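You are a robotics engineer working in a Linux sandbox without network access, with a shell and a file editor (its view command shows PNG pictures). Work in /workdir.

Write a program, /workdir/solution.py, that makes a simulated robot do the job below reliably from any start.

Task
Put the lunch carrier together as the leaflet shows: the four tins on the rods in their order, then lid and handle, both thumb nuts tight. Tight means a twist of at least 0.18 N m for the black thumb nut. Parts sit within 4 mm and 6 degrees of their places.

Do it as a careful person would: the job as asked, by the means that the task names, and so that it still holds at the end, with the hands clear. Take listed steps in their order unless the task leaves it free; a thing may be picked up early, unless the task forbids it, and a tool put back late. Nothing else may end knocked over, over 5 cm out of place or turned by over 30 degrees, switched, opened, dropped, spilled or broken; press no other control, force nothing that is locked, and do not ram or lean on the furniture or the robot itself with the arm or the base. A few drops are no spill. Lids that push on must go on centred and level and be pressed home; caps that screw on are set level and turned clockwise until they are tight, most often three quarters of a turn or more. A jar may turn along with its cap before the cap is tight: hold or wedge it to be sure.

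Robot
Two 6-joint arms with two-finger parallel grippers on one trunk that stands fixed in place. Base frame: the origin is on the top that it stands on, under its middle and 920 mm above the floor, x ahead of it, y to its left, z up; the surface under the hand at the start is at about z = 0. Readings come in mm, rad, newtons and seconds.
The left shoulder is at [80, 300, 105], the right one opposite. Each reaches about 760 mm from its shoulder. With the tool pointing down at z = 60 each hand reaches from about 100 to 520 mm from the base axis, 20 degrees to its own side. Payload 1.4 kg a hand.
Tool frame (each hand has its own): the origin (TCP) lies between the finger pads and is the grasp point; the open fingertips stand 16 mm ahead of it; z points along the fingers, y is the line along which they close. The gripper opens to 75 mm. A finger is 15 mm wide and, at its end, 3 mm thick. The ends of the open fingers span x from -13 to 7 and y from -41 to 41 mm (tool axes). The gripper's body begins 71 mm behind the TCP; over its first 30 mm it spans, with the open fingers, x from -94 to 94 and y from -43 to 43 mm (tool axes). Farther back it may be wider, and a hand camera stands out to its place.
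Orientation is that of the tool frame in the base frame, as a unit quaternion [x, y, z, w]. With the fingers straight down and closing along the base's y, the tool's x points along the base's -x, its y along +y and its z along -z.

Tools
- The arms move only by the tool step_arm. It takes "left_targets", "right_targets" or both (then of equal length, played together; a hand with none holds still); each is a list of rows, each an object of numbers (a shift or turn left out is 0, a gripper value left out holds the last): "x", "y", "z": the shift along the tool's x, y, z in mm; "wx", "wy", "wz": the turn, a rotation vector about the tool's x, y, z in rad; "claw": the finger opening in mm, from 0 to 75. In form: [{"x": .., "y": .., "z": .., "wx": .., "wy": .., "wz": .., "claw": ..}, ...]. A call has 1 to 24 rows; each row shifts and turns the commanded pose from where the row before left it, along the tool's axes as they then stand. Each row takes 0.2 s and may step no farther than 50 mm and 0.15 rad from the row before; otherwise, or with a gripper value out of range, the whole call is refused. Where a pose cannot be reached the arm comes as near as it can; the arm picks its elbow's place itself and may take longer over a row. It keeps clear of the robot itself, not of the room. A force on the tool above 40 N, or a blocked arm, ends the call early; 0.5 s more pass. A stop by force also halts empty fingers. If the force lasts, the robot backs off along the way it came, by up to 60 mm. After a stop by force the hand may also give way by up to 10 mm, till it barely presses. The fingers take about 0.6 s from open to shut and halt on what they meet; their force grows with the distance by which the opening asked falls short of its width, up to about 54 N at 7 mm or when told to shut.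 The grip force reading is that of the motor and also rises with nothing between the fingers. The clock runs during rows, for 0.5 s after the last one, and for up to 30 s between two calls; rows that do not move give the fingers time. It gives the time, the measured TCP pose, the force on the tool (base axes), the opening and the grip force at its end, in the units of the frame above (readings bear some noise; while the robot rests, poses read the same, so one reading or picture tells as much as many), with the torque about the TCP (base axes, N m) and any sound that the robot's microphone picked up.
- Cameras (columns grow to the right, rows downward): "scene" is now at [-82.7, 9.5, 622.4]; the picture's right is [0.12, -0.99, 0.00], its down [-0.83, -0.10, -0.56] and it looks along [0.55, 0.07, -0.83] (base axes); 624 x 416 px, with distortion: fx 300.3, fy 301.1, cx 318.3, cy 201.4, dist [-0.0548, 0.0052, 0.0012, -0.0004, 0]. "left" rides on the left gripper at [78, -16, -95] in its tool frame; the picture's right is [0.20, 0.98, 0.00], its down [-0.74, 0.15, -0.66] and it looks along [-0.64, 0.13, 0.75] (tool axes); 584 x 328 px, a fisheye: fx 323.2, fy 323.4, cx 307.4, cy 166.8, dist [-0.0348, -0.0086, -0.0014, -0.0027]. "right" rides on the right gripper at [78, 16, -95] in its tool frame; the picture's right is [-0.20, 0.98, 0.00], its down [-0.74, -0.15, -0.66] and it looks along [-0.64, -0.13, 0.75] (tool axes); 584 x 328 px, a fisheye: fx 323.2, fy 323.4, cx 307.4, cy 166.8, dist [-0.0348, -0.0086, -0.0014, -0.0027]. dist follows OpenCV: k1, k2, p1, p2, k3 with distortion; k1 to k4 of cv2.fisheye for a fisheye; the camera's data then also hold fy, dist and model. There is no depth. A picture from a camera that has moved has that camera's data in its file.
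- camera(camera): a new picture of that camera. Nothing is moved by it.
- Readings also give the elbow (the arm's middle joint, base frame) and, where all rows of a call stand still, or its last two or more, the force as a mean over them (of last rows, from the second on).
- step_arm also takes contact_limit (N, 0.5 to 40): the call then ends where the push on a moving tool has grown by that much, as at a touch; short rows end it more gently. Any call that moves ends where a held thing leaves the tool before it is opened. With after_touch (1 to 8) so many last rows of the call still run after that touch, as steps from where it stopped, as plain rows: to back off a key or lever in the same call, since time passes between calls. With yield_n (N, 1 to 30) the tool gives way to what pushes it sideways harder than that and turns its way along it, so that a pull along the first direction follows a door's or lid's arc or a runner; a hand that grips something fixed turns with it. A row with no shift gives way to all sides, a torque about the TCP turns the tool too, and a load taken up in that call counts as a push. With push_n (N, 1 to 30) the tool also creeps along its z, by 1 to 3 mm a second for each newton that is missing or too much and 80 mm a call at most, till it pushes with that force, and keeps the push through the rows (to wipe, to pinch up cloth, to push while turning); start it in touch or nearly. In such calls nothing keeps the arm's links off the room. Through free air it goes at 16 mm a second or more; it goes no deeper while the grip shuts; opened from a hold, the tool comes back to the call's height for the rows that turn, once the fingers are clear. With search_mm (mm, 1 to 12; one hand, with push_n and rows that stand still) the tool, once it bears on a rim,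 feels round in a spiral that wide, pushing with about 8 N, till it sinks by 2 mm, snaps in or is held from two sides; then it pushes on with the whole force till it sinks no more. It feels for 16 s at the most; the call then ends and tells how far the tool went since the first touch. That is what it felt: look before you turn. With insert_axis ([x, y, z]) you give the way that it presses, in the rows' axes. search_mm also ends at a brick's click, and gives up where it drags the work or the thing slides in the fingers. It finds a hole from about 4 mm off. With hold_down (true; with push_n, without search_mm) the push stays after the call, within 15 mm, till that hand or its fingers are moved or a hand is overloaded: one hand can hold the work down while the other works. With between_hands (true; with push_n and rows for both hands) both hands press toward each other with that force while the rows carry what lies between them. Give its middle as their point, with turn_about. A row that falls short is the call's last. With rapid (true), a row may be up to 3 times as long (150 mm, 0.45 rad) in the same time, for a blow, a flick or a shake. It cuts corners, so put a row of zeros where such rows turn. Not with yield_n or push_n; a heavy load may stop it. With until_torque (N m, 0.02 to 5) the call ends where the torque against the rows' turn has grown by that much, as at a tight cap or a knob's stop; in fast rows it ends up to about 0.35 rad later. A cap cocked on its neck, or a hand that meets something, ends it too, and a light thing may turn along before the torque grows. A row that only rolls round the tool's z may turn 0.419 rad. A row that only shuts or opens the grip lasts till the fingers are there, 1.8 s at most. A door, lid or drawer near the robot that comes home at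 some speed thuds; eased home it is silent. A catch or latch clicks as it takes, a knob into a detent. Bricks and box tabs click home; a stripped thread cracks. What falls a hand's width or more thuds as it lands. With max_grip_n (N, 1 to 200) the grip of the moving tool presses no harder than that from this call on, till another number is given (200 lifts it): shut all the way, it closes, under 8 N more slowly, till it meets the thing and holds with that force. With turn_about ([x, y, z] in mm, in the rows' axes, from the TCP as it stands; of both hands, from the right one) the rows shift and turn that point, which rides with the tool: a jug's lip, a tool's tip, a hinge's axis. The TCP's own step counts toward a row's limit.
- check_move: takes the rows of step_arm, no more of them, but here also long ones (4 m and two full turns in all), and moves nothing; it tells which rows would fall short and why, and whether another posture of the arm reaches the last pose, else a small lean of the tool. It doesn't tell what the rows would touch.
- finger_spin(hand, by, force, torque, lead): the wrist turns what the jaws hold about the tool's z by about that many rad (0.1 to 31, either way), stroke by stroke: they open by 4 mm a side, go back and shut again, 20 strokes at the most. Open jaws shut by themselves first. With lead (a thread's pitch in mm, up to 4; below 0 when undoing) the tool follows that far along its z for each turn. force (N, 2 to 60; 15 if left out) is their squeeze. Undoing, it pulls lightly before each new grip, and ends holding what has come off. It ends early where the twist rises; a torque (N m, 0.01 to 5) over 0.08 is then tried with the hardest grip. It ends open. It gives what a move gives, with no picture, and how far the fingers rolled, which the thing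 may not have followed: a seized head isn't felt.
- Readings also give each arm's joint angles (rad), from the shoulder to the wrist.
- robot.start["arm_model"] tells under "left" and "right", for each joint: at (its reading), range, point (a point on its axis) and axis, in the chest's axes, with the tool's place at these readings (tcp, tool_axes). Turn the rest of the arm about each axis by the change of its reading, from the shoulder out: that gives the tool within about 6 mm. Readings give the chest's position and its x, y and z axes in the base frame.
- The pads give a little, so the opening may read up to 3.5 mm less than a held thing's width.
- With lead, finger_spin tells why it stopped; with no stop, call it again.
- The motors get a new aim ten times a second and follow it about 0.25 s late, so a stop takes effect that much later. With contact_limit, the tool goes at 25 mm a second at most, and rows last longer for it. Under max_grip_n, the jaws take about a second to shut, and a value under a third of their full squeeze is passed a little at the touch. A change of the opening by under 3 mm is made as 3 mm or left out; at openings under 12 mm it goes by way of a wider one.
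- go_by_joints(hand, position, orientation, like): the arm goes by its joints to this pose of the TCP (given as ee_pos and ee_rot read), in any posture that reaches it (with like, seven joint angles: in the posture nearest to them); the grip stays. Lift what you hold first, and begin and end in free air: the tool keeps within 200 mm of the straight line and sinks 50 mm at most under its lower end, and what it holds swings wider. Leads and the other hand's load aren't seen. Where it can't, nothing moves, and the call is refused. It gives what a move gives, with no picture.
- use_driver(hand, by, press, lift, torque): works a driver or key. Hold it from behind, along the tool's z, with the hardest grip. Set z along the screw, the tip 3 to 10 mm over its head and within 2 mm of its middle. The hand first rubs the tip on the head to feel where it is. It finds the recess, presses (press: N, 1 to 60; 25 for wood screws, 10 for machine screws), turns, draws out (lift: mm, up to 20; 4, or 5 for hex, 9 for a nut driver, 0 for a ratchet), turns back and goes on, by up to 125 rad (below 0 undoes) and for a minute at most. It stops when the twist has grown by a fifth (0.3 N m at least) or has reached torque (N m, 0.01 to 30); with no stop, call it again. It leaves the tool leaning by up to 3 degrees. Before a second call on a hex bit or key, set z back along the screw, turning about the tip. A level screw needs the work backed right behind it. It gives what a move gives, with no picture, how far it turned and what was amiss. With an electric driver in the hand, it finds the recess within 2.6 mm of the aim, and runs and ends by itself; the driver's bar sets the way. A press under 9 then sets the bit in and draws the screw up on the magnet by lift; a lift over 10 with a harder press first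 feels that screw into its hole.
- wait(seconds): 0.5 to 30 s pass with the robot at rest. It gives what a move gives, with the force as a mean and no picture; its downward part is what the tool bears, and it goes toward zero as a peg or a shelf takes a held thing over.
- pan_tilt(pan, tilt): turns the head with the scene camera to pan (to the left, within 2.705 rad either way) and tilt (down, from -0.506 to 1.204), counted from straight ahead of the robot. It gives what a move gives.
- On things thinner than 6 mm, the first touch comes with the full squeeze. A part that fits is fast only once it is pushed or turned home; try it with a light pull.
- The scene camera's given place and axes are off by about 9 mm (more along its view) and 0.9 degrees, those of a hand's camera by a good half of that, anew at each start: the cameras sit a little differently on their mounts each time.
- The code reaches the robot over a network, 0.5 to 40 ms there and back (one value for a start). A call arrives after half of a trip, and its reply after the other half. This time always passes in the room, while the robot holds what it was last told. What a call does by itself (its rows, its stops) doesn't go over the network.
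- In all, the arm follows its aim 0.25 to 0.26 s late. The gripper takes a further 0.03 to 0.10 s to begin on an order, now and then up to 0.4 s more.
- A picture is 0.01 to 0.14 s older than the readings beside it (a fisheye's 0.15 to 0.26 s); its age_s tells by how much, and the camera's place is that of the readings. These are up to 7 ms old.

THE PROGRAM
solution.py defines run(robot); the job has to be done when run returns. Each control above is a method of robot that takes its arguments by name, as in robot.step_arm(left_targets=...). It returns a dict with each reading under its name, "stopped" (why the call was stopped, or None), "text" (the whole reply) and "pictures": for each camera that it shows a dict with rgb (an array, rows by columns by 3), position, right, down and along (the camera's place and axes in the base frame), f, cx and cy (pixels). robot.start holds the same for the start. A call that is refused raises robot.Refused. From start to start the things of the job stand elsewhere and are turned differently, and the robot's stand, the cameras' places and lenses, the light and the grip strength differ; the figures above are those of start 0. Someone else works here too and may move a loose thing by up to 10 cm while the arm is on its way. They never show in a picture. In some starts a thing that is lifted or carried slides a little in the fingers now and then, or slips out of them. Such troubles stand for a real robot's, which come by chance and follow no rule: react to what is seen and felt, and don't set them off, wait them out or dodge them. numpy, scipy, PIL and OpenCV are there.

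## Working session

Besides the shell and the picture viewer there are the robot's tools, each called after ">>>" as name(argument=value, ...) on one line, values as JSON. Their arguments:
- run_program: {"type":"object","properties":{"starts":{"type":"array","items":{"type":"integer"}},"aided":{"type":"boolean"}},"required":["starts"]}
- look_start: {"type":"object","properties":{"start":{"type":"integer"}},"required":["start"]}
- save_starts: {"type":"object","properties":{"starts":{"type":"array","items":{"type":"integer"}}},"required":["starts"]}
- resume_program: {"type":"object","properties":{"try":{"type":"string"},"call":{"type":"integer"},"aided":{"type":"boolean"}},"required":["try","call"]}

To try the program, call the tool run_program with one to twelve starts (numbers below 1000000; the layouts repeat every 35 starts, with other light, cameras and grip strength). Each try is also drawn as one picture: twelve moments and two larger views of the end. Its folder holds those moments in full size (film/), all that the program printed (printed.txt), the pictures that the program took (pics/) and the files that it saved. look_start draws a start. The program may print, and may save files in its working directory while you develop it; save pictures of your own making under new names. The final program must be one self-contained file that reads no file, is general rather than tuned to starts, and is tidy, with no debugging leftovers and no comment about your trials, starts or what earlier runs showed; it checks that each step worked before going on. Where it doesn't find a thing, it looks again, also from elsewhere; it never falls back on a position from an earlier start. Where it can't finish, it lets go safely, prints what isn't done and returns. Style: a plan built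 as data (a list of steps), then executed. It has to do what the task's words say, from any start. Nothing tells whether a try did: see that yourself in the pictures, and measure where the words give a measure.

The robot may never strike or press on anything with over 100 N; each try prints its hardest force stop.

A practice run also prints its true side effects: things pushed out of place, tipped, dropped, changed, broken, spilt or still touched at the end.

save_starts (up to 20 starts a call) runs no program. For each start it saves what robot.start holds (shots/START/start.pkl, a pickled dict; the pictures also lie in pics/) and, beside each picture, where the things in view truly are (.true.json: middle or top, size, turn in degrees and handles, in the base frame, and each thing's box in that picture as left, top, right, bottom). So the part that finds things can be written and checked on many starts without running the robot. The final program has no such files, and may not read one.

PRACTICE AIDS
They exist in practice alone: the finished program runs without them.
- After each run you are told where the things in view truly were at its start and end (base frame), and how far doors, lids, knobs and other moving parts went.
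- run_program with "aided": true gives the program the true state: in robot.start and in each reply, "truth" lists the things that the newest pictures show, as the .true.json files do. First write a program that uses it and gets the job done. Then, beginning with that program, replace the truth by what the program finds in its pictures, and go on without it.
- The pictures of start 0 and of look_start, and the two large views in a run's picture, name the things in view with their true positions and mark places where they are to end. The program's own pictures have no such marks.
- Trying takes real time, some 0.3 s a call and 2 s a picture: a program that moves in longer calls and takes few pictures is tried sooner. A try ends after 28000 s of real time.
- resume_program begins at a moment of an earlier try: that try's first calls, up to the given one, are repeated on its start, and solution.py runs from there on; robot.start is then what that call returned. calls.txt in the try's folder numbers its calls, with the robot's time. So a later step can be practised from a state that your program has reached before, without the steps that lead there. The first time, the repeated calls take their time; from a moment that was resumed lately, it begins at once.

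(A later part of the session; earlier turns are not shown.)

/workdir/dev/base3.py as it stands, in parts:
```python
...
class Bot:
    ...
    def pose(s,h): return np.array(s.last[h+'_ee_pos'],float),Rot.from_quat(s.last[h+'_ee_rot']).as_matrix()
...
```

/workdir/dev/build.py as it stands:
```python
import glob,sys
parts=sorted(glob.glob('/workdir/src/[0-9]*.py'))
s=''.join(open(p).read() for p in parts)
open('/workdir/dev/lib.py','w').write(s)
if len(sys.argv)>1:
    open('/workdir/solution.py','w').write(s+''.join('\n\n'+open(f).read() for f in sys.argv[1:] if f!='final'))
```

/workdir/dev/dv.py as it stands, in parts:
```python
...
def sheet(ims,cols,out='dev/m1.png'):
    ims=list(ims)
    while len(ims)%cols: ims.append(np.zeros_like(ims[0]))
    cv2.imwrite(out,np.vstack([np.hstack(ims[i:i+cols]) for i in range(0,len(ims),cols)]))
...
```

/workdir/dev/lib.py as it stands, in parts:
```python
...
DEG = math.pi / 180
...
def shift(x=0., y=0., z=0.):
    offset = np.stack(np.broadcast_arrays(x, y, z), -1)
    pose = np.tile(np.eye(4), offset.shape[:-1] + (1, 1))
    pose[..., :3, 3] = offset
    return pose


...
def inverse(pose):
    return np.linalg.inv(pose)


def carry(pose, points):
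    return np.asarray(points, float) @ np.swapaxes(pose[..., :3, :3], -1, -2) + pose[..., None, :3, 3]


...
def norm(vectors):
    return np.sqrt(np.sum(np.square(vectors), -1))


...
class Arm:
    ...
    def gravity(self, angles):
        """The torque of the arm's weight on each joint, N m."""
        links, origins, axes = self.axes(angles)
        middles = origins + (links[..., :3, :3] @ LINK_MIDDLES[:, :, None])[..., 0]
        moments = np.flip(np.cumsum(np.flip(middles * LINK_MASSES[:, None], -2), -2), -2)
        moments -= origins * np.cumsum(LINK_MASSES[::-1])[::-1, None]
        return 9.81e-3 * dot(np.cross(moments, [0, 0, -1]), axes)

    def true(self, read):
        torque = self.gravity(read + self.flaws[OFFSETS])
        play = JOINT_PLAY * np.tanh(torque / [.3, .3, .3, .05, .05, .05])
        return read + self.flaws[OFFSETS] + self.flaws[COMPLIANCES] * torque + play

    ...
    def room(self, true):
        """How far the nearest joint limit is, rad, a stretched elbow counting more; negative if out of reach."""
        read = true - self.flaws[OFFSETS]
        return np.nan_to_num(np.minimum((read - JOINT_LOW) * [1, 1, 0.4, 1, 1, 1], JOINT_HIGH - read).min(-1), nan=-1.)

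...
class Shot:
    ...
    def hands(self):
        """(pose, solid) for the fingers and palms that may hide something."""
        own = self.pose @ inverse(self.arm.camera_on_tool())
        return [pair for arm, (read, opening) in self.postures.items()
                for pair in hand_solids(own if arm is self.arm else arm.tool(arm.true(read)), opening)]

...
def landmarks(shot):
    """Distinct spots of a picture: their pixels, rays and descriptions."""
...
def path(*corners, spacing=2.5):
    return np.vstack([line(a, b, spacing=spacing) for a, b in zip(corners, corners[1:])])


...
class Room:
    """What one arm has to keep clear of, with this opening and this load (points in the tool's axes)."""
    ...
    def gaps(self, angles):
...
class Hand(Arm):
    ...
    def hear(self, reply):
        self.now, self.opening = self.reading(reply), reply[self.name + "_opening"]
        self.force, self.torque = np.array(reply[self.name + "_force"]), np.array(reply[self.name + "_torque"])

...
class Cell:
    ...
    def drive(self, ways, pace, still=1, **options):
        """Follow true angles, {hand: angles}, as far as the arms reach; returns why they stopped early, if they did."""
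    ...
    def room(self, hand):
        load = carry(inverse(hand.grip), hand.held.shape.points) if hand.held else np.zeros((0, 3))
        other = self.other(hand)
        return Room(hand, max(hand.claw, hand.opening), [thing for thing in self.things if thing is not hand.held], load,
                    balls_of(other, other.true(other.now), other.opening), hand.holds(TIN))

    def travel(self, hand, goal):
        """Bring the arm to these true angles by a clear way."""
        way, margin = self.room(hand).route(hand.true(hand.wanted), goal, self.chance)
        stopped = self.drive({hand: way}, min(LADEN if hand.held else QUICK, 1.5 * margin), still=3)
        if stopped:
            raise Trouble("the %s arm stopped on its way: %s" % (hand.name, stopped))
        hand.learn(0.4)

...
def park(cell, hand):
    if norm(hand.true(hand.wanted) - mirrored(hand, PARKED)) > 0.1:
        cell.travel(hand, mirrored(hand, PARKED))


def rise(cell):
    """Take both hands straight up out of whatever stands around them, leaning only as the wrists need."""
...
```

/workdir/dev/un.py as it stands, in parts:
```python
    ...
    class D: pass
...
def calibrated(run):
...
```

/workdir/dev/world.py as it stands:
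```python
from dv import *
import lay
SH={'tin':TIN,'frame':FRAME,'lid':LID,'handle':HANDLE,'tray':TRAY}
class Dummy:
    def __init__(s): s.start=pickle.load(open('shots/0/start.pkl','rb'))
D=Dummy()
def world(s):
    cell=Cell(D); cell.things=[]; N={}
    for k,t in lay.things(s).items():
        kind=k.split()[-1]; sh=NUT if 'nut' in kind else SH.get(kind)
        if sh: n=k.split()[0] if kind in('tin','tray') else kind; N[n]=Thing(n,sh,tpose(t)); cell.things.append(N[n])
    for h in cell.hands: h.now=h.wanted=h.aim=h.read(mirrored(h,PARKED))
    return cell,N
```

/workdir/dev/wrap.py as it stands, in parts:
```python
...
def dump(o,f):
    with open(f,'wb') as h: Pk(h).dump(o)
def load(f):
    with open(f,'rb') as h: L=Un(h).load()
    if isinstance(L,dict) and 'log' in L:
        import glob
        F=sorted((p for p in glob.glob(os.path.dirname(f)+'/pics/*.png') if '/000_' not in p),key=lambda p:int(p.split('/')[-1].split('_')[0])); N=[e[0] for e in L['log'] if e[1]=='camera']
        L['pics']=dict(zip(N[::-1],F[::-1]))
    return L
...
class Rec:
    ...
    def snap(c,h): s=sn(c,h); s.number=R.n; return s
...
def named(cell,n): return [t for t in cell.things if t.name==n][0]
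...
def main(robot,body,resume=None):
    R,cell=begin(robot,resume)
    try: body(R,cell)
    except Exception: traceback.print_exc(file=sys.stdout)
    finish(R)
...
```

View /workdir/dev/m1.png

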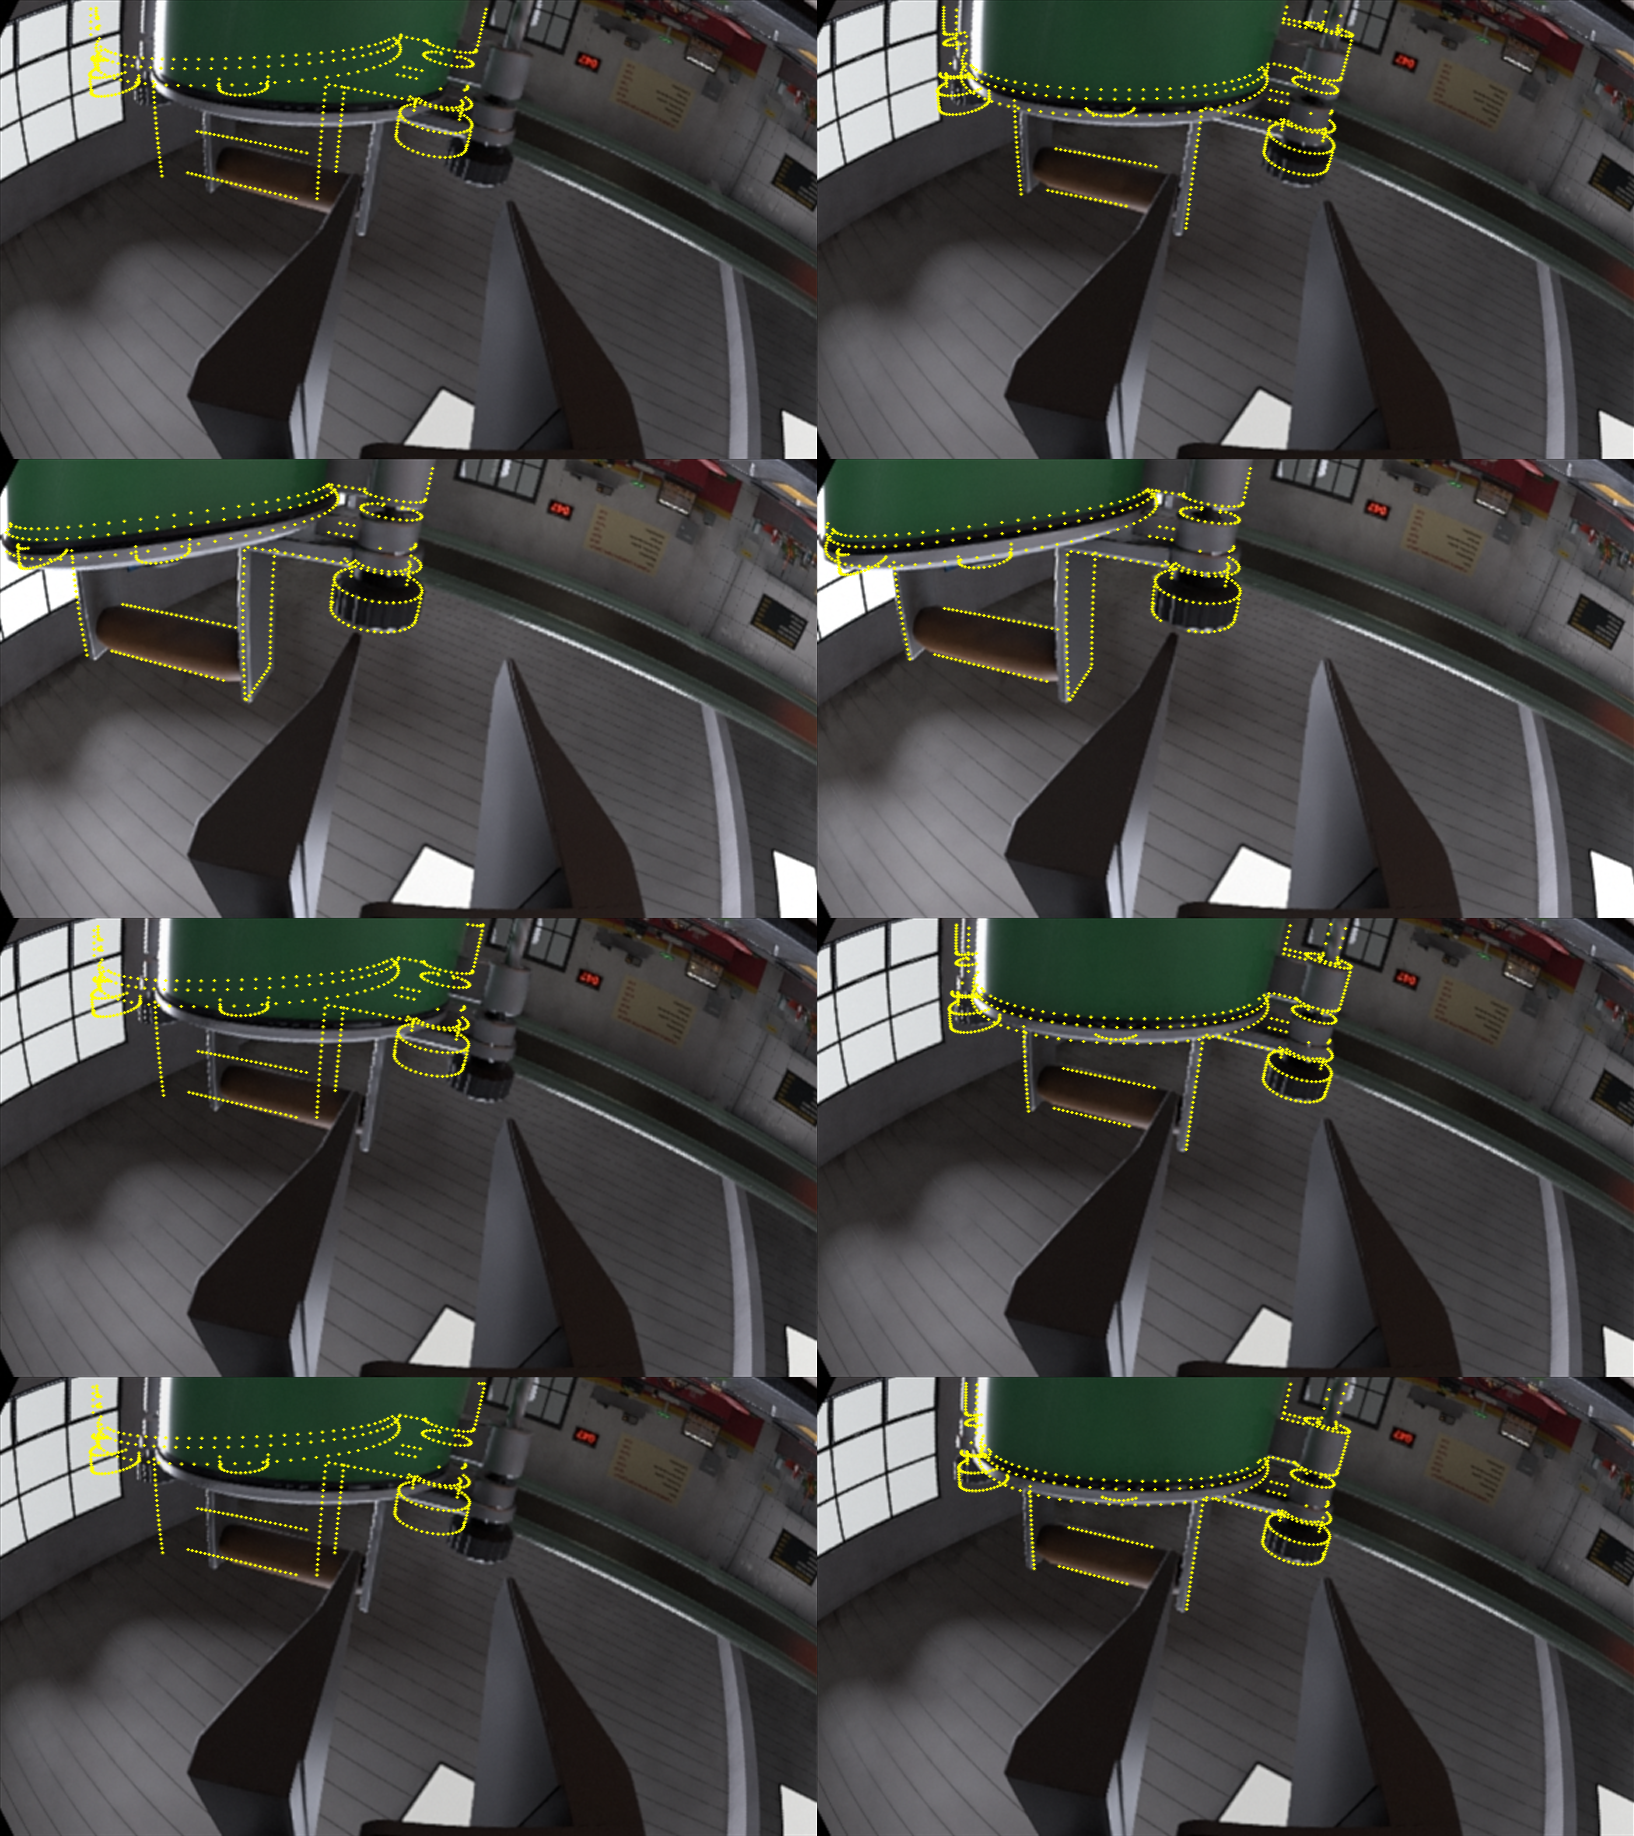

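```bash
cd /workdir; export OMP_NUM_THREADS=1; cat > dev/t62.py <<'E'
from un import *
run=sys.argv[1]; cell,E=calibrated(run); D={e[0]:e for e in E}
for h in cell.hands: print(h.name,(h.flaws[:12]/DEG).round(2))
for n in sys.argv[2].split(','):
    _,h,q,j,f=D[int(n)]; t=h.true(q); r=Room(h,44,[]); print(n,h.name,(q/DEG).round(1),'room %.1f'%(h.room(t)/DEG),'grav',h.gravity(t).round(2),'gaps',r.gaps(t[None]).round(0),{k:j[k] for k in j if k in('age_s',)})
E
python3 dev/t62.py 029_start113 1202,1211,1230,1235,1304,1373,1396,1442,1511,1579,1583,1596; sed -n 1222,1238p runs/029_start113/calls.txt | cut -c1-260;  sed -n 1300,1308p runs/029_start113/calls.txt | cut -c1-260
```

```text
left [ 0.59  0.14 -0.25  5.54 -0.47 -1.32 -0.    0.03  0.06  0.28  0.57  0.49]
right [-0.06  0.18 -0.05 -0.04  1.26  2.4   0.    0.04  0.06  0.26  0.45  0.49]
1202 left [ 26.4 -47.2 136.8  13.  -32.1  12.2] room 37.7 grav [ 0.01  0.24  6.26  1.35  0.1  -0.  ] gaps [[40. 40. 40. 40. 40. 40. 40.]] {'age_s': 0.246}
1211 left [ 26.8 -47.1 137.2  12.4 -32.6  12.1] room 37.3 grav [ 0.01  0.26  6.27  1.35  0.1  -0.  ] gaps [[40. 40. 40. 40. 40. 40. 40.]] {'age_s': 0.229}
1230 left [ 59.  -29.6 126.4  51.7 -83.6  66.8] room 4.7 grav [ 0.03  1.45  5.47  0.44  0.5  -0.  ] gaps [[40. 40. 40. 40. 40. 40. 40.]] {'age_s': 0.229}
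1235 left [ 50.3 -34.9 135.    8.6 -74.3  25.4] room 13.9 grav [0.03 1.4  6.07 1.01 0.23 0.  ] gaps [[40. 40. 40. 40. 40. 40. 40.]] {'age_s': 0.223}
1304 left [ 59.8 -28.  125.1  57.3 -83.6  72.8] room 4.7 grav [ 0.03  1.56  5.38  0.34  0.52 -0.  ] gaps [[40. 40. 40. 40. 40. 40. 40.]] {'age_s': 0.24}
1373 left [ 59.8 -29.2 126.2  54.1 -83.8  69.3] room 4.5 grav [ 0.03  1.46  5.43  0.4   0.51 -0.  ] gaps [[40. 40. 40. 40. 40. 40. 40.]] {'age_s': 0.221}
1396 left [ 29.   -2.1  84.6  73.7  24.7 105.3] room 12.7 grav [ 0.06  4.85  5.18  0.46 -0.23 -0.01] gaps [[40. 40. 40. 40. 40. 40. 40.]] {'age_s': 0.245}
1442 left [ 59.8 -28.2 125.2  56.2 -83.9  71.6] room 4.5 grav [ 0.03  1.55  5.4   0.36  0.52 -0.  ] gaps [[40. 40. 40. 40. 40. 40. 40.]] {'age_s': 0.239}
1511 left [ 59.8 -28.1 125.4  56.8 -83.8  72.4] room 4.6 grav [ 0.03  1.56  5.39  0.35  0.52 -0.  ] gaps [[40. 40. 40. 40. 40. 40. 40.]] {'age_s': 0.233}
1579 left [ 59.3 -29.9 127.4  51.7 -83.5  66.3] room 4.8 grav [0.03 1.41 5.47 0.43 0.5  0.  ] gaps [[40. 40. 40. 40. 40. 40. 40.]] {'age_s': 0.228}
1583 left [ 49.1 -35.5 135.8   5.5 -72.7  23.3] room 15.5 grav [ 0.02  1.36  6.1   1.04  0.2  -0.  ] gaps [[40. 40. 40. 40. 40. 40. 40.]] {'age_s': 0.222}
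1596 left [ 35.6 -41.4 142.9  -9.5 -48.3   7.9] room 31.6 grav [ 0.02  0.96  6.38  1.32  0.06 -0.  ] gaps [[40. 40. 40. 40. 40. 40. 40.]] {'age_s': 0.229}
1222 2438.1 s camera
1223 2442.7 s step_arm
1224 2442.7 s camera
1225 2448.1 s step_arm
1226 2450.6 s step_arm
1227 2450.6 s camera
1228 2454.5 s step_arm
1229 2454.5 s camera
1230 2457.5 s step_arm
1231 2457.5 s camera
1232 2459.9 s step_arm
1233 2459.9 s camera
1234 2464.0 s step_arm
1235 2464.1 s camera
1236 2467.6 s step_arm
1237 2479.6 s step_arm
1238 2479.6 s camera
1300 2607.2 s step_arm
1301 2607.2 s camera
1302 2611.3 s step_arm
1303 2611.3 s camera
1304 2614.9 s step_arm
1305 2627.2 s step_arm
1306 2627.2 s camera
1307 2628.6 s step_arm
1308 2629.7 s step_arm
```

```bash
cd /workdir; export OMP_NUM_THREADS=1; ls runs | tr '\n' ' '; cat > dev/t63.py <<'E'
from wrap import *
import glob
rows=[]
for f in sorted(glob.glob('runs/02[5-8]_*/log.pkl')):
    try: L=load(f)
    except Exception as e: print(f,e); continue
    for k,F in enumerate(L['fits']):
        if len(F['loose'])!=1: continue
        t=list(F['loose'])[0]; s=F['shots'][-1]
        if len(F['shots'])>2: continue
        d=F['after'][0]@inverse(t.pose); cam=F['cams'][-1]
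        rel=(inverse(cam)@F['after'][0])@inverse(inverse(s.pose)@t.pose)
        p=(inverse(s.pose)@t.pose@shift(z=220 if t.name=='carrier' else 20))[:3,3]
        err=norm(carry(rel,[p])[0]-p)
        rows.append((f.split('/')[1],F['n'],t.name,s.arm.name,s.read/DEG,err,F['support'][0]))
dump(rows,'/tmp/rows63.pkl')
Q=np.array([abs(r[4][4]) for r in rows]); e=np.array([r[5] for r in rows]); car=np.array([r[2]=='carrier' for r in rows])
for a,b in ((0,40),(40,60),(60,70),(70,75),(75,80),(80,83),(83,90)):
    for c in (0,1):
        m=(Q>=a)&(Q<b)&(car==c)
        if m.any(): print(a,b,'carrier' if c else 'other',m.sum(),np.percentile(e[m],[50,90,100]).round(1))
for r in rows:
    if abs(r[4][4])>78 and r[5]>5: print(r[:4],r[4].round(0),round(r[5],1),np.round(r[6],2))
E
python3 dev/t63.py
```

```text
002_start1 004_start0 005_start3 005_start42 005_start5 006_start23 007_start3 008_start3 009_start0 009_start22 009_start29 009_start3 009_start5 009_start7 010_start3 010_start5 011_start5 012_start5 013_start5 014_start5 015_start5 016_start5 017_start5 018_start5 019_start5 020_start5 021_start5 022_start5 023_start1 023_start11 023_start14 023_start18 023_start2 023_start4 023_start8 023_start9 024_start0 024_start13 024_start17 024_start19 024_start20 024_start26 024_start31 024_start6 025_start1 025_start10 025_start12 025_start24 025_start27 025_start3 025_start33 025_start55 025_start8 026_start3 027_start1 028_start15 028_start16 028_start21 028_start25 028_start28 028_start30 028_start32 028_start34 028_start90 029_start106 029_start113 029_start125 029_start140 029_start147 029_start198 029_start220 029_start257 029_start307 0 40 other 658 [ 1.4  3.5 30.4]
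0 40 carrier 684 [2.4 3.6 8.5]
40 60 other 95 [ 1.6  3.5 29.9]
40 60 carrier 395 [2.4 4.1 8.2]
60 70 other 6 [1.4 1.9 2.2]
60 70 carrier 153 [2.3 4.3 7.1]
70 75 carrier 27 [3.5 4.5 5.4]
75 80 carrier 41 [3.1 5.  6.3]
80 83 carrier 103 [ 2.8  5.7 14.2]
83 90 carrier 7 [3.5 7.4 8.9]
('025_start33', 967, 'carrier', 'right') [ 24.  17.  95.   2.  78. -21.] 6.3 [0.43 0.  ]
('025_start33', 989, 'carrier', 'right') [ 24.  17.  95.   2.  78. -21.] 5.6 [0.37 0.  ]
('025_start33', 1099, 'carrier', 'right') [ 24.  17.  96.   0.  78. -21.] 5.0 [0.34 0.  ]
('028_start16', 672, 'carrier', 'right') [ 20.  14.  98.   1.  80. -26.] 5.8 [0.48 0.32]
('028_start16', 696, 'carrier', 'right') [ 19.  14.  98.   1.  80. -26.] 5.8 [0.5  0.27]
('028_start16', 728, 'carrier', 'right') [ 20.  14.  99.   0.  80. -26.] 5.4 [0.43 0.31]
('028_start21', 770, 'carrier', 'right') [ 27.  19.  87.  28.  82. -51.] 5.9 [0.5  0.29]
('028_start21', 805, 'carrier', 'right') [ 27.  19.  86.  31.  83. -53.] 5.1 [0.47 0.37]
('028_start21', 833, 'carrier', 'right') [ 27.  20.  85.  32.  83. -53.] 6.1 [0.42 0.42]
('028_start21', 840, 'carrier', 'right') [ 27.  19.  86.  31.  83. -53.] 6.5 [0.47 0.38]
('028_start21', 847, 'carrier', 'right') [ 27.  19.  86.  30.  83. -52.] 5.7 [0.48 0.38]
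('028_start21', 854, 'carrier', 'right') [ 27.  19.  87.  30.  82. -52.] 5.1 [0.48 0.39]
('028_start21', 875, 'carrier', 'right') [ 27.  19.  87.  30.  83. -52.] 6.4 [0.45 0.46]
('028_start21', 882, 'carrier', 'right') [ 27.  19.  87.  29.  83. -52.] 5.8 [0.4  0.43]
('028_start21', 896, 'carrier', 'right') [ 27.  19.  87.  29.  83. -52.] 5.8 [0.44 0.48]
('028_start21', 909, 'carrier', 'right') [ 27.  19.  87.  27.  83. -50.] 6.0 [0.4  0.44]
('028_start21', 922, 'carrier', 'right') [ 27.  19.  87.  28.  83. -51.] 5.9 [0.45 0.36]
('028_start21', 961, 'carrier', 'right') [ 27.  19.  88.  27.  82. -50.] 5.7 [0.49 0.38]
('028_start21', 974, 'carrier', 'right') [ 27.  19.  87.  29.  83. -52.] 6.0 [0.42 0.35]
('028_start21', 987, 'carrier', 'right') [ 27.  19.  88.  27.  83. -51.] 5.3 [0.42 0.36]
('028_start21', 1013, 'carrier', 'right') [ 27.  19.  87.  28.  83. -51.] 14.2 [0.34 0.24]
('028_start21', 1026, 'carrier', 'right') [ 27.  19.  88.  27.  83. -51.] 7.7 [0.32 0.23]
('028_start21', 1039, 'carrier', 'right') [ 27.  19.  88.  26.  83. -50.] 8.9 [0.35 0.28]
('028_start28', 1027, 'carrier', 'right') [ 26.  17.  94.  11.  80. -31.] 5.3 [0.39 0.36]
('028_start28', 1040, 'carrier', 'right') [ 25.  17.  94.  11.  81. -31.] 5.5 [0.4  0.38]
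```

```bash
cd /workdir; export OMP_NUM_THREADS=1; cp /tmp/cal_029_start113.pkl dev/cal113.pkl; cat > solution.py <<'E'
import sys; sys.path.insert(0,'/workdir/dev')
from wrap import *
def body(R,cell):
    rise(cell); fl,cell.things=load('/workdir/dev/cal113.pkl')
    for h,f in zip(cell.hands,fl): h.flaws=f
    cell.frame=cell.named('frame'); h=cell.hands[0]; park(cell,cell.hands[1]); park(cell,h); h.claw=44
    A=np.array([50.3,-34.9,135,8.6,-74.3,25.4])*DEG; B=np.array([59.8,-28,125.1,57.3,-83.6,72.8])*DEG; S=[]
    def rec(tag):
        s=cell.snap(h); s.kept_gradients=None; S.append((tag,s)); print(tag,R.n,(h.now/DEG).round(1),'want',(h.wanted/DEG).round(1),R.last['left_joint angles'],R.last['left_force'],R.last['left_torque'])
    cell.travel(h,h.true(B)); rec('B')
    for k in range(2):
        r=R.wait(seconds=1); h.hear(r); rec('Bw')
    R.pan_tilt(pan=0.9,tilt=0.8); R.camera(camera='scene')
    for u in (0.8,0.6,0.4,0.2,0,0.5,1):
        print(cell.drive({h:h.true(np.linspace(h.wanted,A+u*(B-A),12))},8,still=2)); rec(u)
    dump(S,'S.pkl')
def run(robot): main(robot,body)
E
```

```text
(no output)
```

>>> run_program(starts=[113], aided=true)

```text
start 113: the program ran to its end; ended at 36 s after 26 calls; force stops 0; side effects: none; picture: runs/030_start113/film.png
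truly, at the start (base frame, mm): lunch carrier frame middle [360.0, 249.0, 111.0], turned 136.0 degrees; blue bean tin middle [410.0, 611.0, 30.0], turned -109.0 degrees; white rice tin middle [230.0, -121.0, 30.0], turned -92.0 degrees; red stew tin middle [207.0, 685.0, 30.0], turned -112.0 degrees; green salad tin middle [264.0, 526.0, 30.0], turned -110.0 degrees; lunch carrier lid middle [410.0, -118.0, 20.0], turned -86.0 degrees; carrying handle middle [392.0, 47.0, 36.0], turned 1.0 degrees; black thumb nut middle [252.0, 57.0, 13.0], turned 91.0 degrees; black thumb nut middle [203.0, -2.0, 13.0], turned 91.0 degrees; carrier parts tray middle [329.0, -59.0, 7.0], turned -89.0 degrees; leaflet middle [651.0, -118.0, 133.0], turned -97.0 degrees; food tin tray middle [286.0, 587.0, 7.0], turned -110.0 degrees; red tape gun middle [244.0, -701.0, 29.0], turned 10.0 degrees
truly, at the end (base frame, mm): lunch carrier frame middle [360.0, 249.0, 111.0], turned 136.0 degrees; blue bean tin middle [410.0, 611.0, 30.0], turned -109.0 degrees; white rice tin middle [230.0, -121.0, 30.0], turned -92.0 degrees; red stew tin middle [207.0, 685.0, 30.0], turned -112.0 degrees; green salad tin middle [264.0, 526.0, 30.0], turned -110.0 degrees; lunch carrier lid middle [410.0, -118.0, 20.0], turned -86.0 degrees; carrying handle middle [392.0, 47.0, 36.0], turned 1.0 degrees; black thumb nut middle [252.0, 57.0, 13.0], turned 91.0 degrees; black thumb nut middle [203.0, -2.0, 13.0], turned 91.0 degrees; food tin tray middle [286.0, 587.0, 7.0], turned -110.0 degrees; red tape gun middle [244.0, -701.0, 29.0], turned 10.0 degrees
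431] [-0.1, 3.9, 3.0] [-0.03, 0.02, -0.07]
None
0.5 24 [ 55.2 -31.9 130.9  32.  -78.9  48. ] want [ 55.  -31.4 130.1  33.  -79.   49.1] [-0.963, -0.559, 0.0, 2.285, 0.559, 0.195, -0.836] [-0.2, 0.3, -0.6] [0.0, 0.11, 0.04]
None
1 26 [ 59.6 -29.6 126.3  53.7 -83.3  68.5] want [ 59.8 -28.  125.1  57.3 -83.6  72.8] [-1.04, -0.515, 0.0, 2.204, 0.941, 0.117, -1.199] [0.5, 2.0, 1.9] [0.02, 0.06, 0.03]
```

```bash
cd /workdir; export OMP_NUM_THREADS=1; python3 dev/build.py final; grep -v '^ *$' runs/030_start113/printed.txt | cut -c1-250; cat > dev/t64.py <<'E'
from wrap import *
from dv import sheet
S=load('runs/030_start113/S.pkl'); ref=[s for t,s in S if t==0][0]; m0=landmarks(ref)
for t,s in S:
    m=landmarks(s); al=m[2]@m0[2].T; b=al.argmax(1); ok=(al.argmax(0)[b]==np.arange(len(b)))&(al.max(1)>0.93)
    a=m[1][ok]@s.pose[:3,:3].T; c=m0[1][b[ok]]@ref.pose[:3,:3].T; keep=norm(a-c)<0.2; keep&=norm(m[0][ok]-m0[0][b[ok]])>(-1 if s is ref else 3)
    for tol in (.1,.05,.02,.01):
        r=Rotation.align_vectors(c[keep],a[keep])[0]; keep=norm(r.apply(a)-c)<tol
    print(t,keep.sum(),(r.as_rotvec()/DEG).round(2))
sheet([s.rgb[:,:,::-1] for t,s in S[:1]+S[2:]],3)
E
python3 dev/t64.py; ls runs/030_start113/pics
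```

```text
B 6 [ 59.6 -29.8 126.9  51.  -82.9  67.4] want [ 59.8 -28.  125.1  57.3 -83.6  72.8] [-1.04, -0.522, 0.0, 2.217, 0.883, 0.124, -1.169] [-0.1, -2.5, -2.1] [0.01, 0.11, 0.05]
Bw 8 [ 59.6 -29.7 126.7  52.3 -83.2  68.7] want [ 59.8 -28.  125.1  57.3 -83.6  72.8] [-1.04, -0.52, 0.0, 2.213, 0.908, 0.12, -1.194] [0.0, -1.3, -3.2] [-0.02, 0.08, 0.06]
Bw 10 [ 59.7 -29.7 126.7  51.4 -83.2  68. ] want [ 59.8 -28.  125.1  57.3 -83.6  72.8] [-1.04, -0.52, 0.0, 2.213, 0.894, 0.119, -1.182] [0.3, -1.3, -1.9] [0.01, 0.09, 0.03]
None
0.8 14 [ 57.8 -29.7 127.4  44.1 -81.5  59.5] want [ 57.9 -29.4 127.1  47.6 -81.7  63.3] [-1.009, -0.52, 0.0, 2.224, 0.764, 0.148, -1.035] [0.2, -2.6, -2.8] [-0.02, -0.04, -0.02]
None
0.6 16 [ 56.  -31.4 129.8  35.  -79.8  50.1] want [ 56.  -30.8 129.1  37.8 -79.9  53.8] [-0.977, -0.55, 0.0, 2.269, 0.606, 0.178, -0.869] [-0.5, 3.0, 1.6] [-0.11, 0.0, -0.06]
None
0.4 18 [ 54.  -32.6 131.3  26.1 -77.6  41.9] want [ 54.1 -32.1 131.   28.1 -78.   44.4] [-0.942, -0.569, 0.0, 2.292, 0.457, 0.216, -0.731] [-0.3, 0.5, 1.7] [-0.09, -0.01, -0.09]
None
0.2 20 [ 52.2 -34.  133.5  16.9 -75.7  33.2] want [ 52.2 -33.5 133.   18.3 -76.2  34.9] [-0.911, -0.593, 0.0, 2.332, 0.293, 0.25, -0.578] [-0.6, 4.2, 3.1] [-0.04, 0.03, -0.12]
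None
0 22 [ 50.5 -34.9 134.9   8.3 -74.2  24.7] want [ 50.3 -34.9 135.    8.6 -74.3  25.4] [-0.881, -0.609, 0.0, 2.354, 0.145, 0.278, -0.431] [-0.1, 3.9, 3.0] [-0.03, 0.02, -0.07]
None
0.5 24 [ 55.2 -31.9 130.9  32.  -78.9  48. ] want [ 55.  -31.4 130.1  33.  -79.   49.1] [-0.963, -0.559, 0.0, 2.285, 0.559, 0.195, -0.836] [-0.2, 0.3, -0.6] [0.0, 0.11, 0.04]
None
1 26 [ 59.6 -29.6 126.3  53.7 -83.3  68.5] want [ 59.8 -28.  125.1  57.3 -83.6  72.8] [-1.04, -0.515, 0.0, 2.204, 0.941, 0.117, -1.199] [0.5, 2.0, 1.9] [0.02, 0.06, 0.03]
B 188 [-1.12  1.12 -1.08]
Bw 195 [-1.64  0.37 -0.47]
Bw 164 [-0.65 -0.92 -0.26]
0.8 186 [-1.57 -0.5  -0.08]
0.6 171 [-0.81 -0.38  0.02]
0.4 221 [-0.68 -0.32 -0.05]
0.2 251 [-0.52 -0.16 -0.08]
0 1032 [-0.  0. -0.]
0.5 183 [-0.01 -0.34 -0.23]
1 181 [ 1.41 -1.33 -0.75]
000_left.json
000_left.png
000_right.json
000_right.png
000_scene.json
000_scene.png
009_left.json
009_left.png
011_left.json
011_left.png
013_left.json
013_left.png
015_scene.json
015_scene.png
017_left.json
017_left.png
019_left.json
019_left.png
021_left.json
021_left.png
024_left.json
024_left.png
026_left.json
026_left.png
028_left.json
028_left.png
031_left.json
031_left.png
```

View /workdir/dev/m1.png

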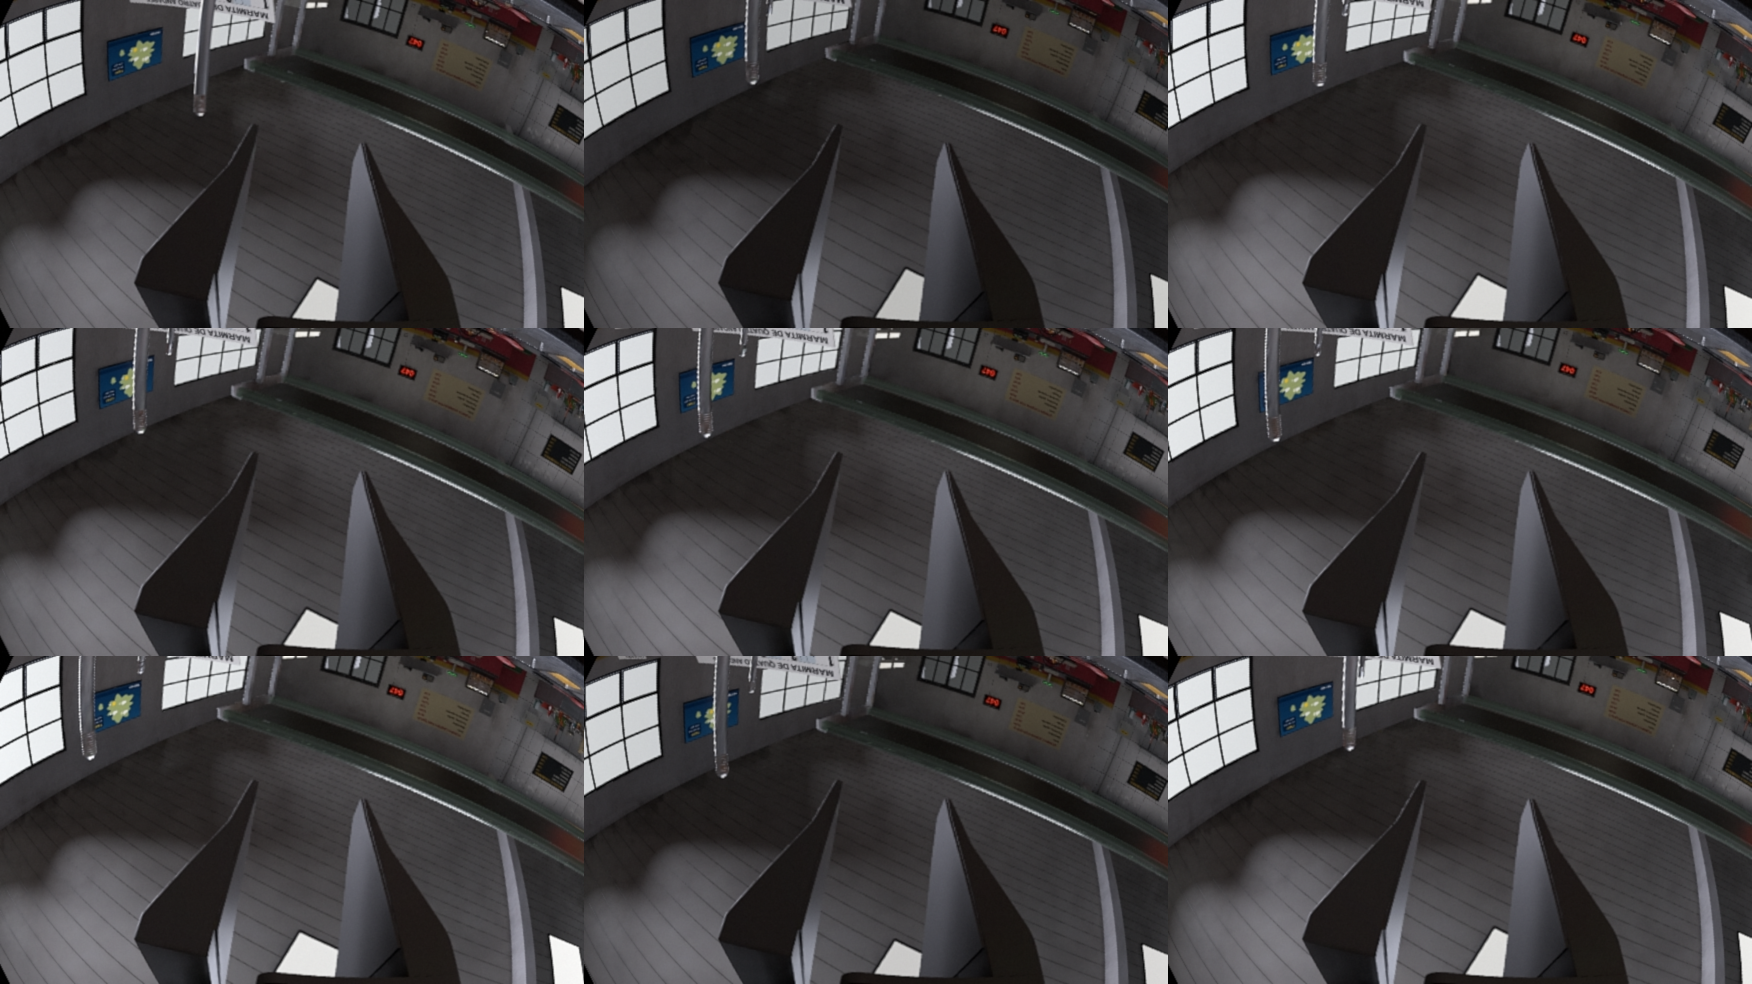

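```bash
cd /workdir; export OMP_NUM_THREADS=1; cat dev/nutexp.py | head -60; cat > dev/t65.py <<'E'
from wrap import *
import glob
for f in sorted(glob.glob(sys.argv[1])):
    L=load(f); T=[]; k=0
    first=[F['n'] for F in L['fits'] if list(F['loose'])[0].name=='carrier' and len(F['shots'])==1]
    if not first: continue
    for n,name,kw,r,st in L['log']:
        if n<first[0]: continue
        if kw.get('max_grip_n') and 'left_targets' in kw and 'right_targets' in kw: k+=1
        for t in r.get('truth') or []:
            if 'frame' in t['name']: T.append((k,*t['centre'][:2],t['yaw']%180,t.get('tilt',0)))
    T=np.array(T); 
    if not len(T): continue
    ks=np.unique(np.linspace(0,k,8).astype(int))
    print(f.split('/')[1],'strokes',k,' '.join('%d:(%.0f %.0f %.0f)'%tuple(T[np.argmin(abs(T[:,0]-q))][:4]) for q in ks))
E
python3 dev/t65.py 'runs/02[4-8]_*/log.pkl'
```

```text
from wrap import *
import re
def start_no(): 
    m=re.findall(r'start(\d+)',os.getcwd()); return int(m[-1]) if m else 0
def hook(R):
    rg,st,gt,tw=lib.regrip,lib.stroke,lib.go_to_nuts,Turner.twist; rec={}
    def truth(): return ' '.join('(%.0f %.0f %.0f y%.0f t%.0f)'%(*t['centre'],t['yaw'],t['tilt']) for t in sorted(R.nuts.values(),key=lambda t:-t['centre'][1]))
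    def twist(t):
        v=tw(t); rec.setdefault(t.hand.name[0],[]).append('%d:%d'%(round(t.turned(t.hand.where())/DEG),round(100*v))); return v
    def regrip(cell,T):
        rg(cell,T)
        print('  G [%d]'%R.n,' | '.join('%s left%.2f b%.1f off%s o%.1f'%(t.hand.name[0],t.turns_left(),t.beyond,(t.place-t.home)[:2,3].round(1),t.hand.opening) for t in T),'yaw %.1f'%(yaw_of(cell.frame.pose)/DEG%180),'TRUE',truth())
    def stroke(cell,T,hands,limit,*a):
        cell.T=T; rec.clear()
        if min(t.turns_left() for t in T)<0.3: R.ck('stroke')
        r=st(cell,T,hands,limit,*a); print('  S [%d] lim %.2f'%(R.n,limit),' | '.join(k+' '+' '.join(v) for k,v in sorted(rec.items())),'-> loose',[h.name[0] for h in r]); return r
    def go(cell):
        T=gt(cell); print('turners',[(t.hand.name,round(t.tilt/DEG),round(t.first/DEG),round(t.width/DEG)) for t in T]); return T
    lib.regrip,lib.stroke,lib.go_to_nuts,Turner.twist=regrip,stroke,go,twist
def whole(R,cell,first=0):
    hook(R)
    for step in lib.PLAN[first:]:
        ok=carry_out(cell,*step); R.ck(step[0])
        if not ok: carry_out(cell,'let go',lib.clear_hands); print('NOT DONE'); return
    print('base',[np.median(h.twists[:10]).round(2) for h in cell.hands])
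025_start10 strokes 39 0:(346 191 102) 5:(346 194 102) 11:(346 196 101) 16:(346 194 99) 22:(347 194 101) 27:(348 194 101) 33:(347 192 101) 39:(345 194 100)
025_start12 strokes 30 0:(362 104 99) 4:(361 108 100) 8:(361 106 100) 12:(362 107 100) 17:(362 106 99) 21:(361 106 101) 25:(363 105 100) 30:(362 107 96)
025_start27 strokes 33 0:(343 108 93) 4:(342 112 92) 9:(342 112 92) 14:(343 111 91) 18:(342 111 93) 23:(342 113 92) 28:(342 112 92) 33:(343 112 90)
025_start33 strokes 27 0:(384 107 102) 3:(387 111 99) 7:(386 111 99) 11:(383 112 99) 15:(382 110 101) 19:(386 112 99) 23:(384 110 100) 27:(383 112 97)
025_start55 strokes 67 0:(384 230 79) 9:(382 235 77) 19:(379 237 75) 28:(376 247 69) 38:(376 255 64) 47:(374 258 63) 57:(370 266 56) 67:(366 272 50)
025_start8 strokes 68 0:(367 249 84) 9:(368 252 83) 19:(368 253 82) 29:(368 253 83) 38:(367 253 83) 48:(367 251 83) 58:(367 250 83) 68:(362 254 78)
027_start1 strokes 46 0:(359 202 95) 6:(359 202 94) 13:(359 201 94) 19:(359 202 94) 26:(359 203 93) 32:(360 204 93) 39:(368 208 88) 46:(367 211 85)
028_start15 strokes 35 0:(341 117 84) 5:(343 121 83) 10:(343 121 81) 15:(342 122 80) 20:(342 121 83) 25:(343 121 81) 30:(342 121 81) 35:(344 130 72)
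028_start16 strokes 28 0:(400 74 98) 4:(404 78 95) 8:(403 78 95) 12:(405 80 95) 16:(402 79 95) 20:(410 81 94) 24:(417 85 90) 28:(416 93 81)
028_start21 strokes 33 0:(317 94 129) 4:(321 91 127) 9:(322 92 127) 14:(322 92 126) 18:(321 93 125) 23:(321 92 127) 28:(320 91 126) 33:(319 92 126)
028_start25 strokes 34 0:(361 151 101) 4:(364 158 98) 9:(361 157 98) 14:(361 157 99) 19:(364 158 97) 24:(364 158 97) 29:(362 160 98) 34:(354 172 79)
028_start28 strokes 31 0:(325 94 127) 4:(325 94 126) 8:(327 94 126) 13:(326 93 124) 17:(327 94 125) 22:(325 94 126) 26:(323 93 127) 31:(324 97 125)
028_start30 strokes 30 0:(384 95 90) 4:(385 98 87) 8:(383 99 88) 12:(382 99 88) 17:(381 99 89) 21:(383 98 87) 25:(384 99 87) 30:(383 103 81)
028_start32 strokes 39 0:(304 34 130) 5:(306 34 129) 11:(307 34 129) 16:(308 35 128) 22:(307 35 129) 27:(308 34 127) 33:(305 34 129) 39:(303 37 127)
028_start34 strokes 40 0:(348 186 93) 5:(349 194 92) 11:(352 196 89) 17:(350 193 91) 22:(350 194 90) 28:(350 195 90) 34:(349 194 91) 40:(349 201 85)
028_start90 strokes 65 0:(368 252 81) 9:(366 258 78) 18:(369 269 73) 27:(368 269 73) 37:(367 268 72) 46:(368 268 73) 55:(368 269 73) 65:(366 269 71)
```

```bash
cd /workdir; export OMP_NUM_THREADS=1; python3 dev/build.py; cat dev/dry.py; cat dev/t57.py; cat dev/top.py; python3 dev/top.py 19 20 8 34
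```

```text
# kinematic dry run over the layouts
import os,time,traceback
from world import *
import lib
NAMES=dict(blue='blue tin',white='white tin',red='red tin',green='green tin')
W={TIN:4,LID:20,HANDLE:19,NUT:26,FRAME:5.5}
class Stat: rows=0; calls=0; pics=0; log=[]
def call(self,rows,**o):
    Stat.calls+=1; Stat.rows+=len(list(rows.values())[0])
    for h in self.hands:
        h.now=h.wanted
        h.opening=h.claw if h.claw>0 else (W[h.held.shape] if h.held else h.opening)
        if h.held: h.held.pose=h.where()@inverse(h.grip)
    return dict(stopped=None,text='')
def snap(self,hand):
    Stat.pics+=1
    hand.last_shot=Shot(hand,{e:(e.now,e.opening) for e in self.hands},D.start['pictures'][hand.name]); return hand.last_shot
def bf(shots,loose,things,*a):
    for t in loose: t.support=(1,1); t.seen=1
    return True
def sd(cell,hand,pose):
    cell.slide(hand,shift(z=-2)@pose@hand.grip,GENTLE); hand.held.pose=pose; lib.let_go(cell,hand)
def ct(cell,hand,side,places,first,width,aside):
    Stat.log.append('w%d'%(width/DEG+.5))
    at=lambda gap,az=first: on_rod(cell.frame.pose,side,ROD_TOP+gap,az)@hand.grip
    cell.slide(hand,at(-3),3); cell.drive({hand:hand.solve(at(-3,first-np.linspace(0,width,12)))},10); return True
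pa=lib.put_aside; pk=lib.take
def put(cell,hand,place): Stat.log.append('aside'); pa(cell,hand,place)
def tk(cell,hand,thing,grip):
    Stat.log.append(thing.name[:2]+':'+hand.name[0]); ch=lib.check_hold; lib.check_hold=lambda h:None; pk(cell,hand,thing,grip); lib.check_hold=ch; hand.opening=W[thing.shape]
Cell.call=call; Cell.snap=snap; lib.best_fit=bf; lib.set_down=sd; lib.catch_thread=ct; lib.put_aside=put; lib.take=tk; Hand.learn=lambda s,x:None
lib.look_again=lambda cell:[park(cell,h) for h in cell.hands]
r0=Room.route
def route(self,a,b,ch):
    t=time.time(); w,m=r0(self,a,b,ch)
    if m<17 or time.time()-t>8: Stat.log.append('[m%d %ds %s]'%(m,time.time()-t,traceback.extract_stack()[-3].name))
    return w,m
Room.route=route
def dry(s):
    cell,N=world(s); Stat.rows=Stat.calls=Stat.pics=0; Stat.log=[]; t0=time.time()
    for t in cell.things: t.name=NAMES.get(t.name,t.name)
    cell.frame=N['frame']
    for h in cell.hands: h.claw=h.opening=20; snap(cell,h)
    try:
        Stat.log.append('R%d'%round(nut_room(cell,cell.frame.pose)/DEG)); set_up_frame(cell); Stat.log.append('R%d y%d'%(round(nut_room(cell,cell.frame.pose)/DEG),yaw_of(cell.frame.pose)/DEG%180))
        if os.environ.get('ONLY'): raise Trouble('')
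        for n,z in (('blue tin',6),('white tin',53),('red tin',100),('green tin',147),('lid',194.5),('handle',208.5)): put_on_rods(cell,n); cell.follow_frame()
        for side in(-1,1): start_nut(cell,side)
        T=go_to_nuts(cell); Stat.log+=['%s t%d %d'%(t.hand.name[0],t.tilt/DEG+.5,round(t.first/DEG)) for t in T]+['W%d'%(T[0].width/DEG+.5)]
    except Trouble as e: Stat.log.append('FAIL '+str(e)+' '+'>'.join(f.name for f in traceback.extract_tb(e.__traceback__)[1:]))
    print(s,cell.frame.pose[:2,3].round().astype(int),' '.join(Stat.log),'| %ds robot %d pics %ds cpu'%(Stat.rows*.2+Stat.calls*.5,Stat.pics,time.time()-t0),flush=True)
if __name__=='__main__':
    for s in sys.argv[1:]: dry(int(s))
from dry import *
np.set_printoptions(precision=0,suppress=True,linewidth=160)
for s in map(int,sys.argv[1:]):
    cell,N=world(s); cell.frame=N['frame']
    for h in cell.hands: h.claw=h.opening=20; snap(cell,h)
    st,r=best_stand(cell); print(s,cell.frame.pose[:2,3],round(yaw_of(cell.frame.pose)/DEG),'->',st[:2,3],yaw_of(st)/DEG,r/DEG)
    for c,h,g,w in drags(cell,cell.frame.pose,st,True):
        print('  ',round(c),h.name[0],'rod',(w[0]@g)[:2,3],'to',(w[-1]@g)[:2,3],'end',w[-1][:2,3],round(yaw_of(w[-1])/DEG),'gap',clearances(cell,cell.frame,w[1:]).min().round(),'togo',round(cost_to_go(cell,w[-1],st,1)))
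        for c,h,g,w2 in drags(cell,w[-1],st): print('        ',round(c),h.name[0],'rod',(w2[0]@g)[:2,3],'to',(w2[-1]@g)[:2,3],'left',round(cost_to_go(cell,w2[-1],st,0)))
from dry import *
def draw(cell,ways=()):
    im=np.full((520,700,3),255,np.uint8); P=lambda p:(int(350-(p[1]-100)*0.6),int(500-p[0]*0.75*0.8))
    for t in cell.things+FIXTURES[:3]:
        for s in t.shape.solids:
            p=carry(t.pose,s.points); h=cv2.convexHull(np.array([P(q) for q in p])); cv2.polylines(im,[h],True,(200,0,0) if t.shape is FRAME else (0,0,0) if t.shape is not TRAY else (170,170,170),1)
    for k,w in enumerate(ways):
        a,b=carry(w,eyelets(0)); cv2.line(im,P(a),P(b),(0,0,255) if k else (0,160,0),2); cv2.circle(im,P(w[:3,3]),int(66*.6),(0,0,255) if k else (0,160,0),1)
    return im[80:]
ims=[]
for s in map(int,sys.argv[1:]):
    cell,N=world(s); cell.frame=N['frame']
    for h in cell.hands: h.claw=h.opening=20; snap(cell,h)
    st,r=best_stand(cell); print(s,st[:2,3],yaw_of(st)/DEG,r/DEG); ws=[st]
    lib.look_again=lambda cell:[park(cell,h) for h in cell.hands]+[ws.append(cell.frame.pose),print('  ',cell.frame.pose[:2,3].round(),round(yaw_of(cell.frame.pose)/DEG))]
    f0=cell.frame.pose
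    try: set_up_frame(cell)
    except Trouble as e: print(e)
    cell.frame.pose=f0
    ims.append(draw(cell,ws))
while len(ims)%2: ims.append(ims[0]*0)
cv2.imwrite('/tmp/top.png',np.vstack([np.hstack(ims[i:i+2]) for i in range(0,len(ims),2)]))
19 [322. 209.] 100.0 55.0
   [278. 186.] 136
   [324. 209.] 101
20 [322. 223.] 90.0 40.00000000000001
   [396. 174.] -157
   [313. 224.] -97
8 [366. 257.] 90.0 40.0
   [395. 263.] 112
   [366. 257.] 90
34 [344. 185.] 100.0 60.00000000000001
   [343. 185.] 99
```

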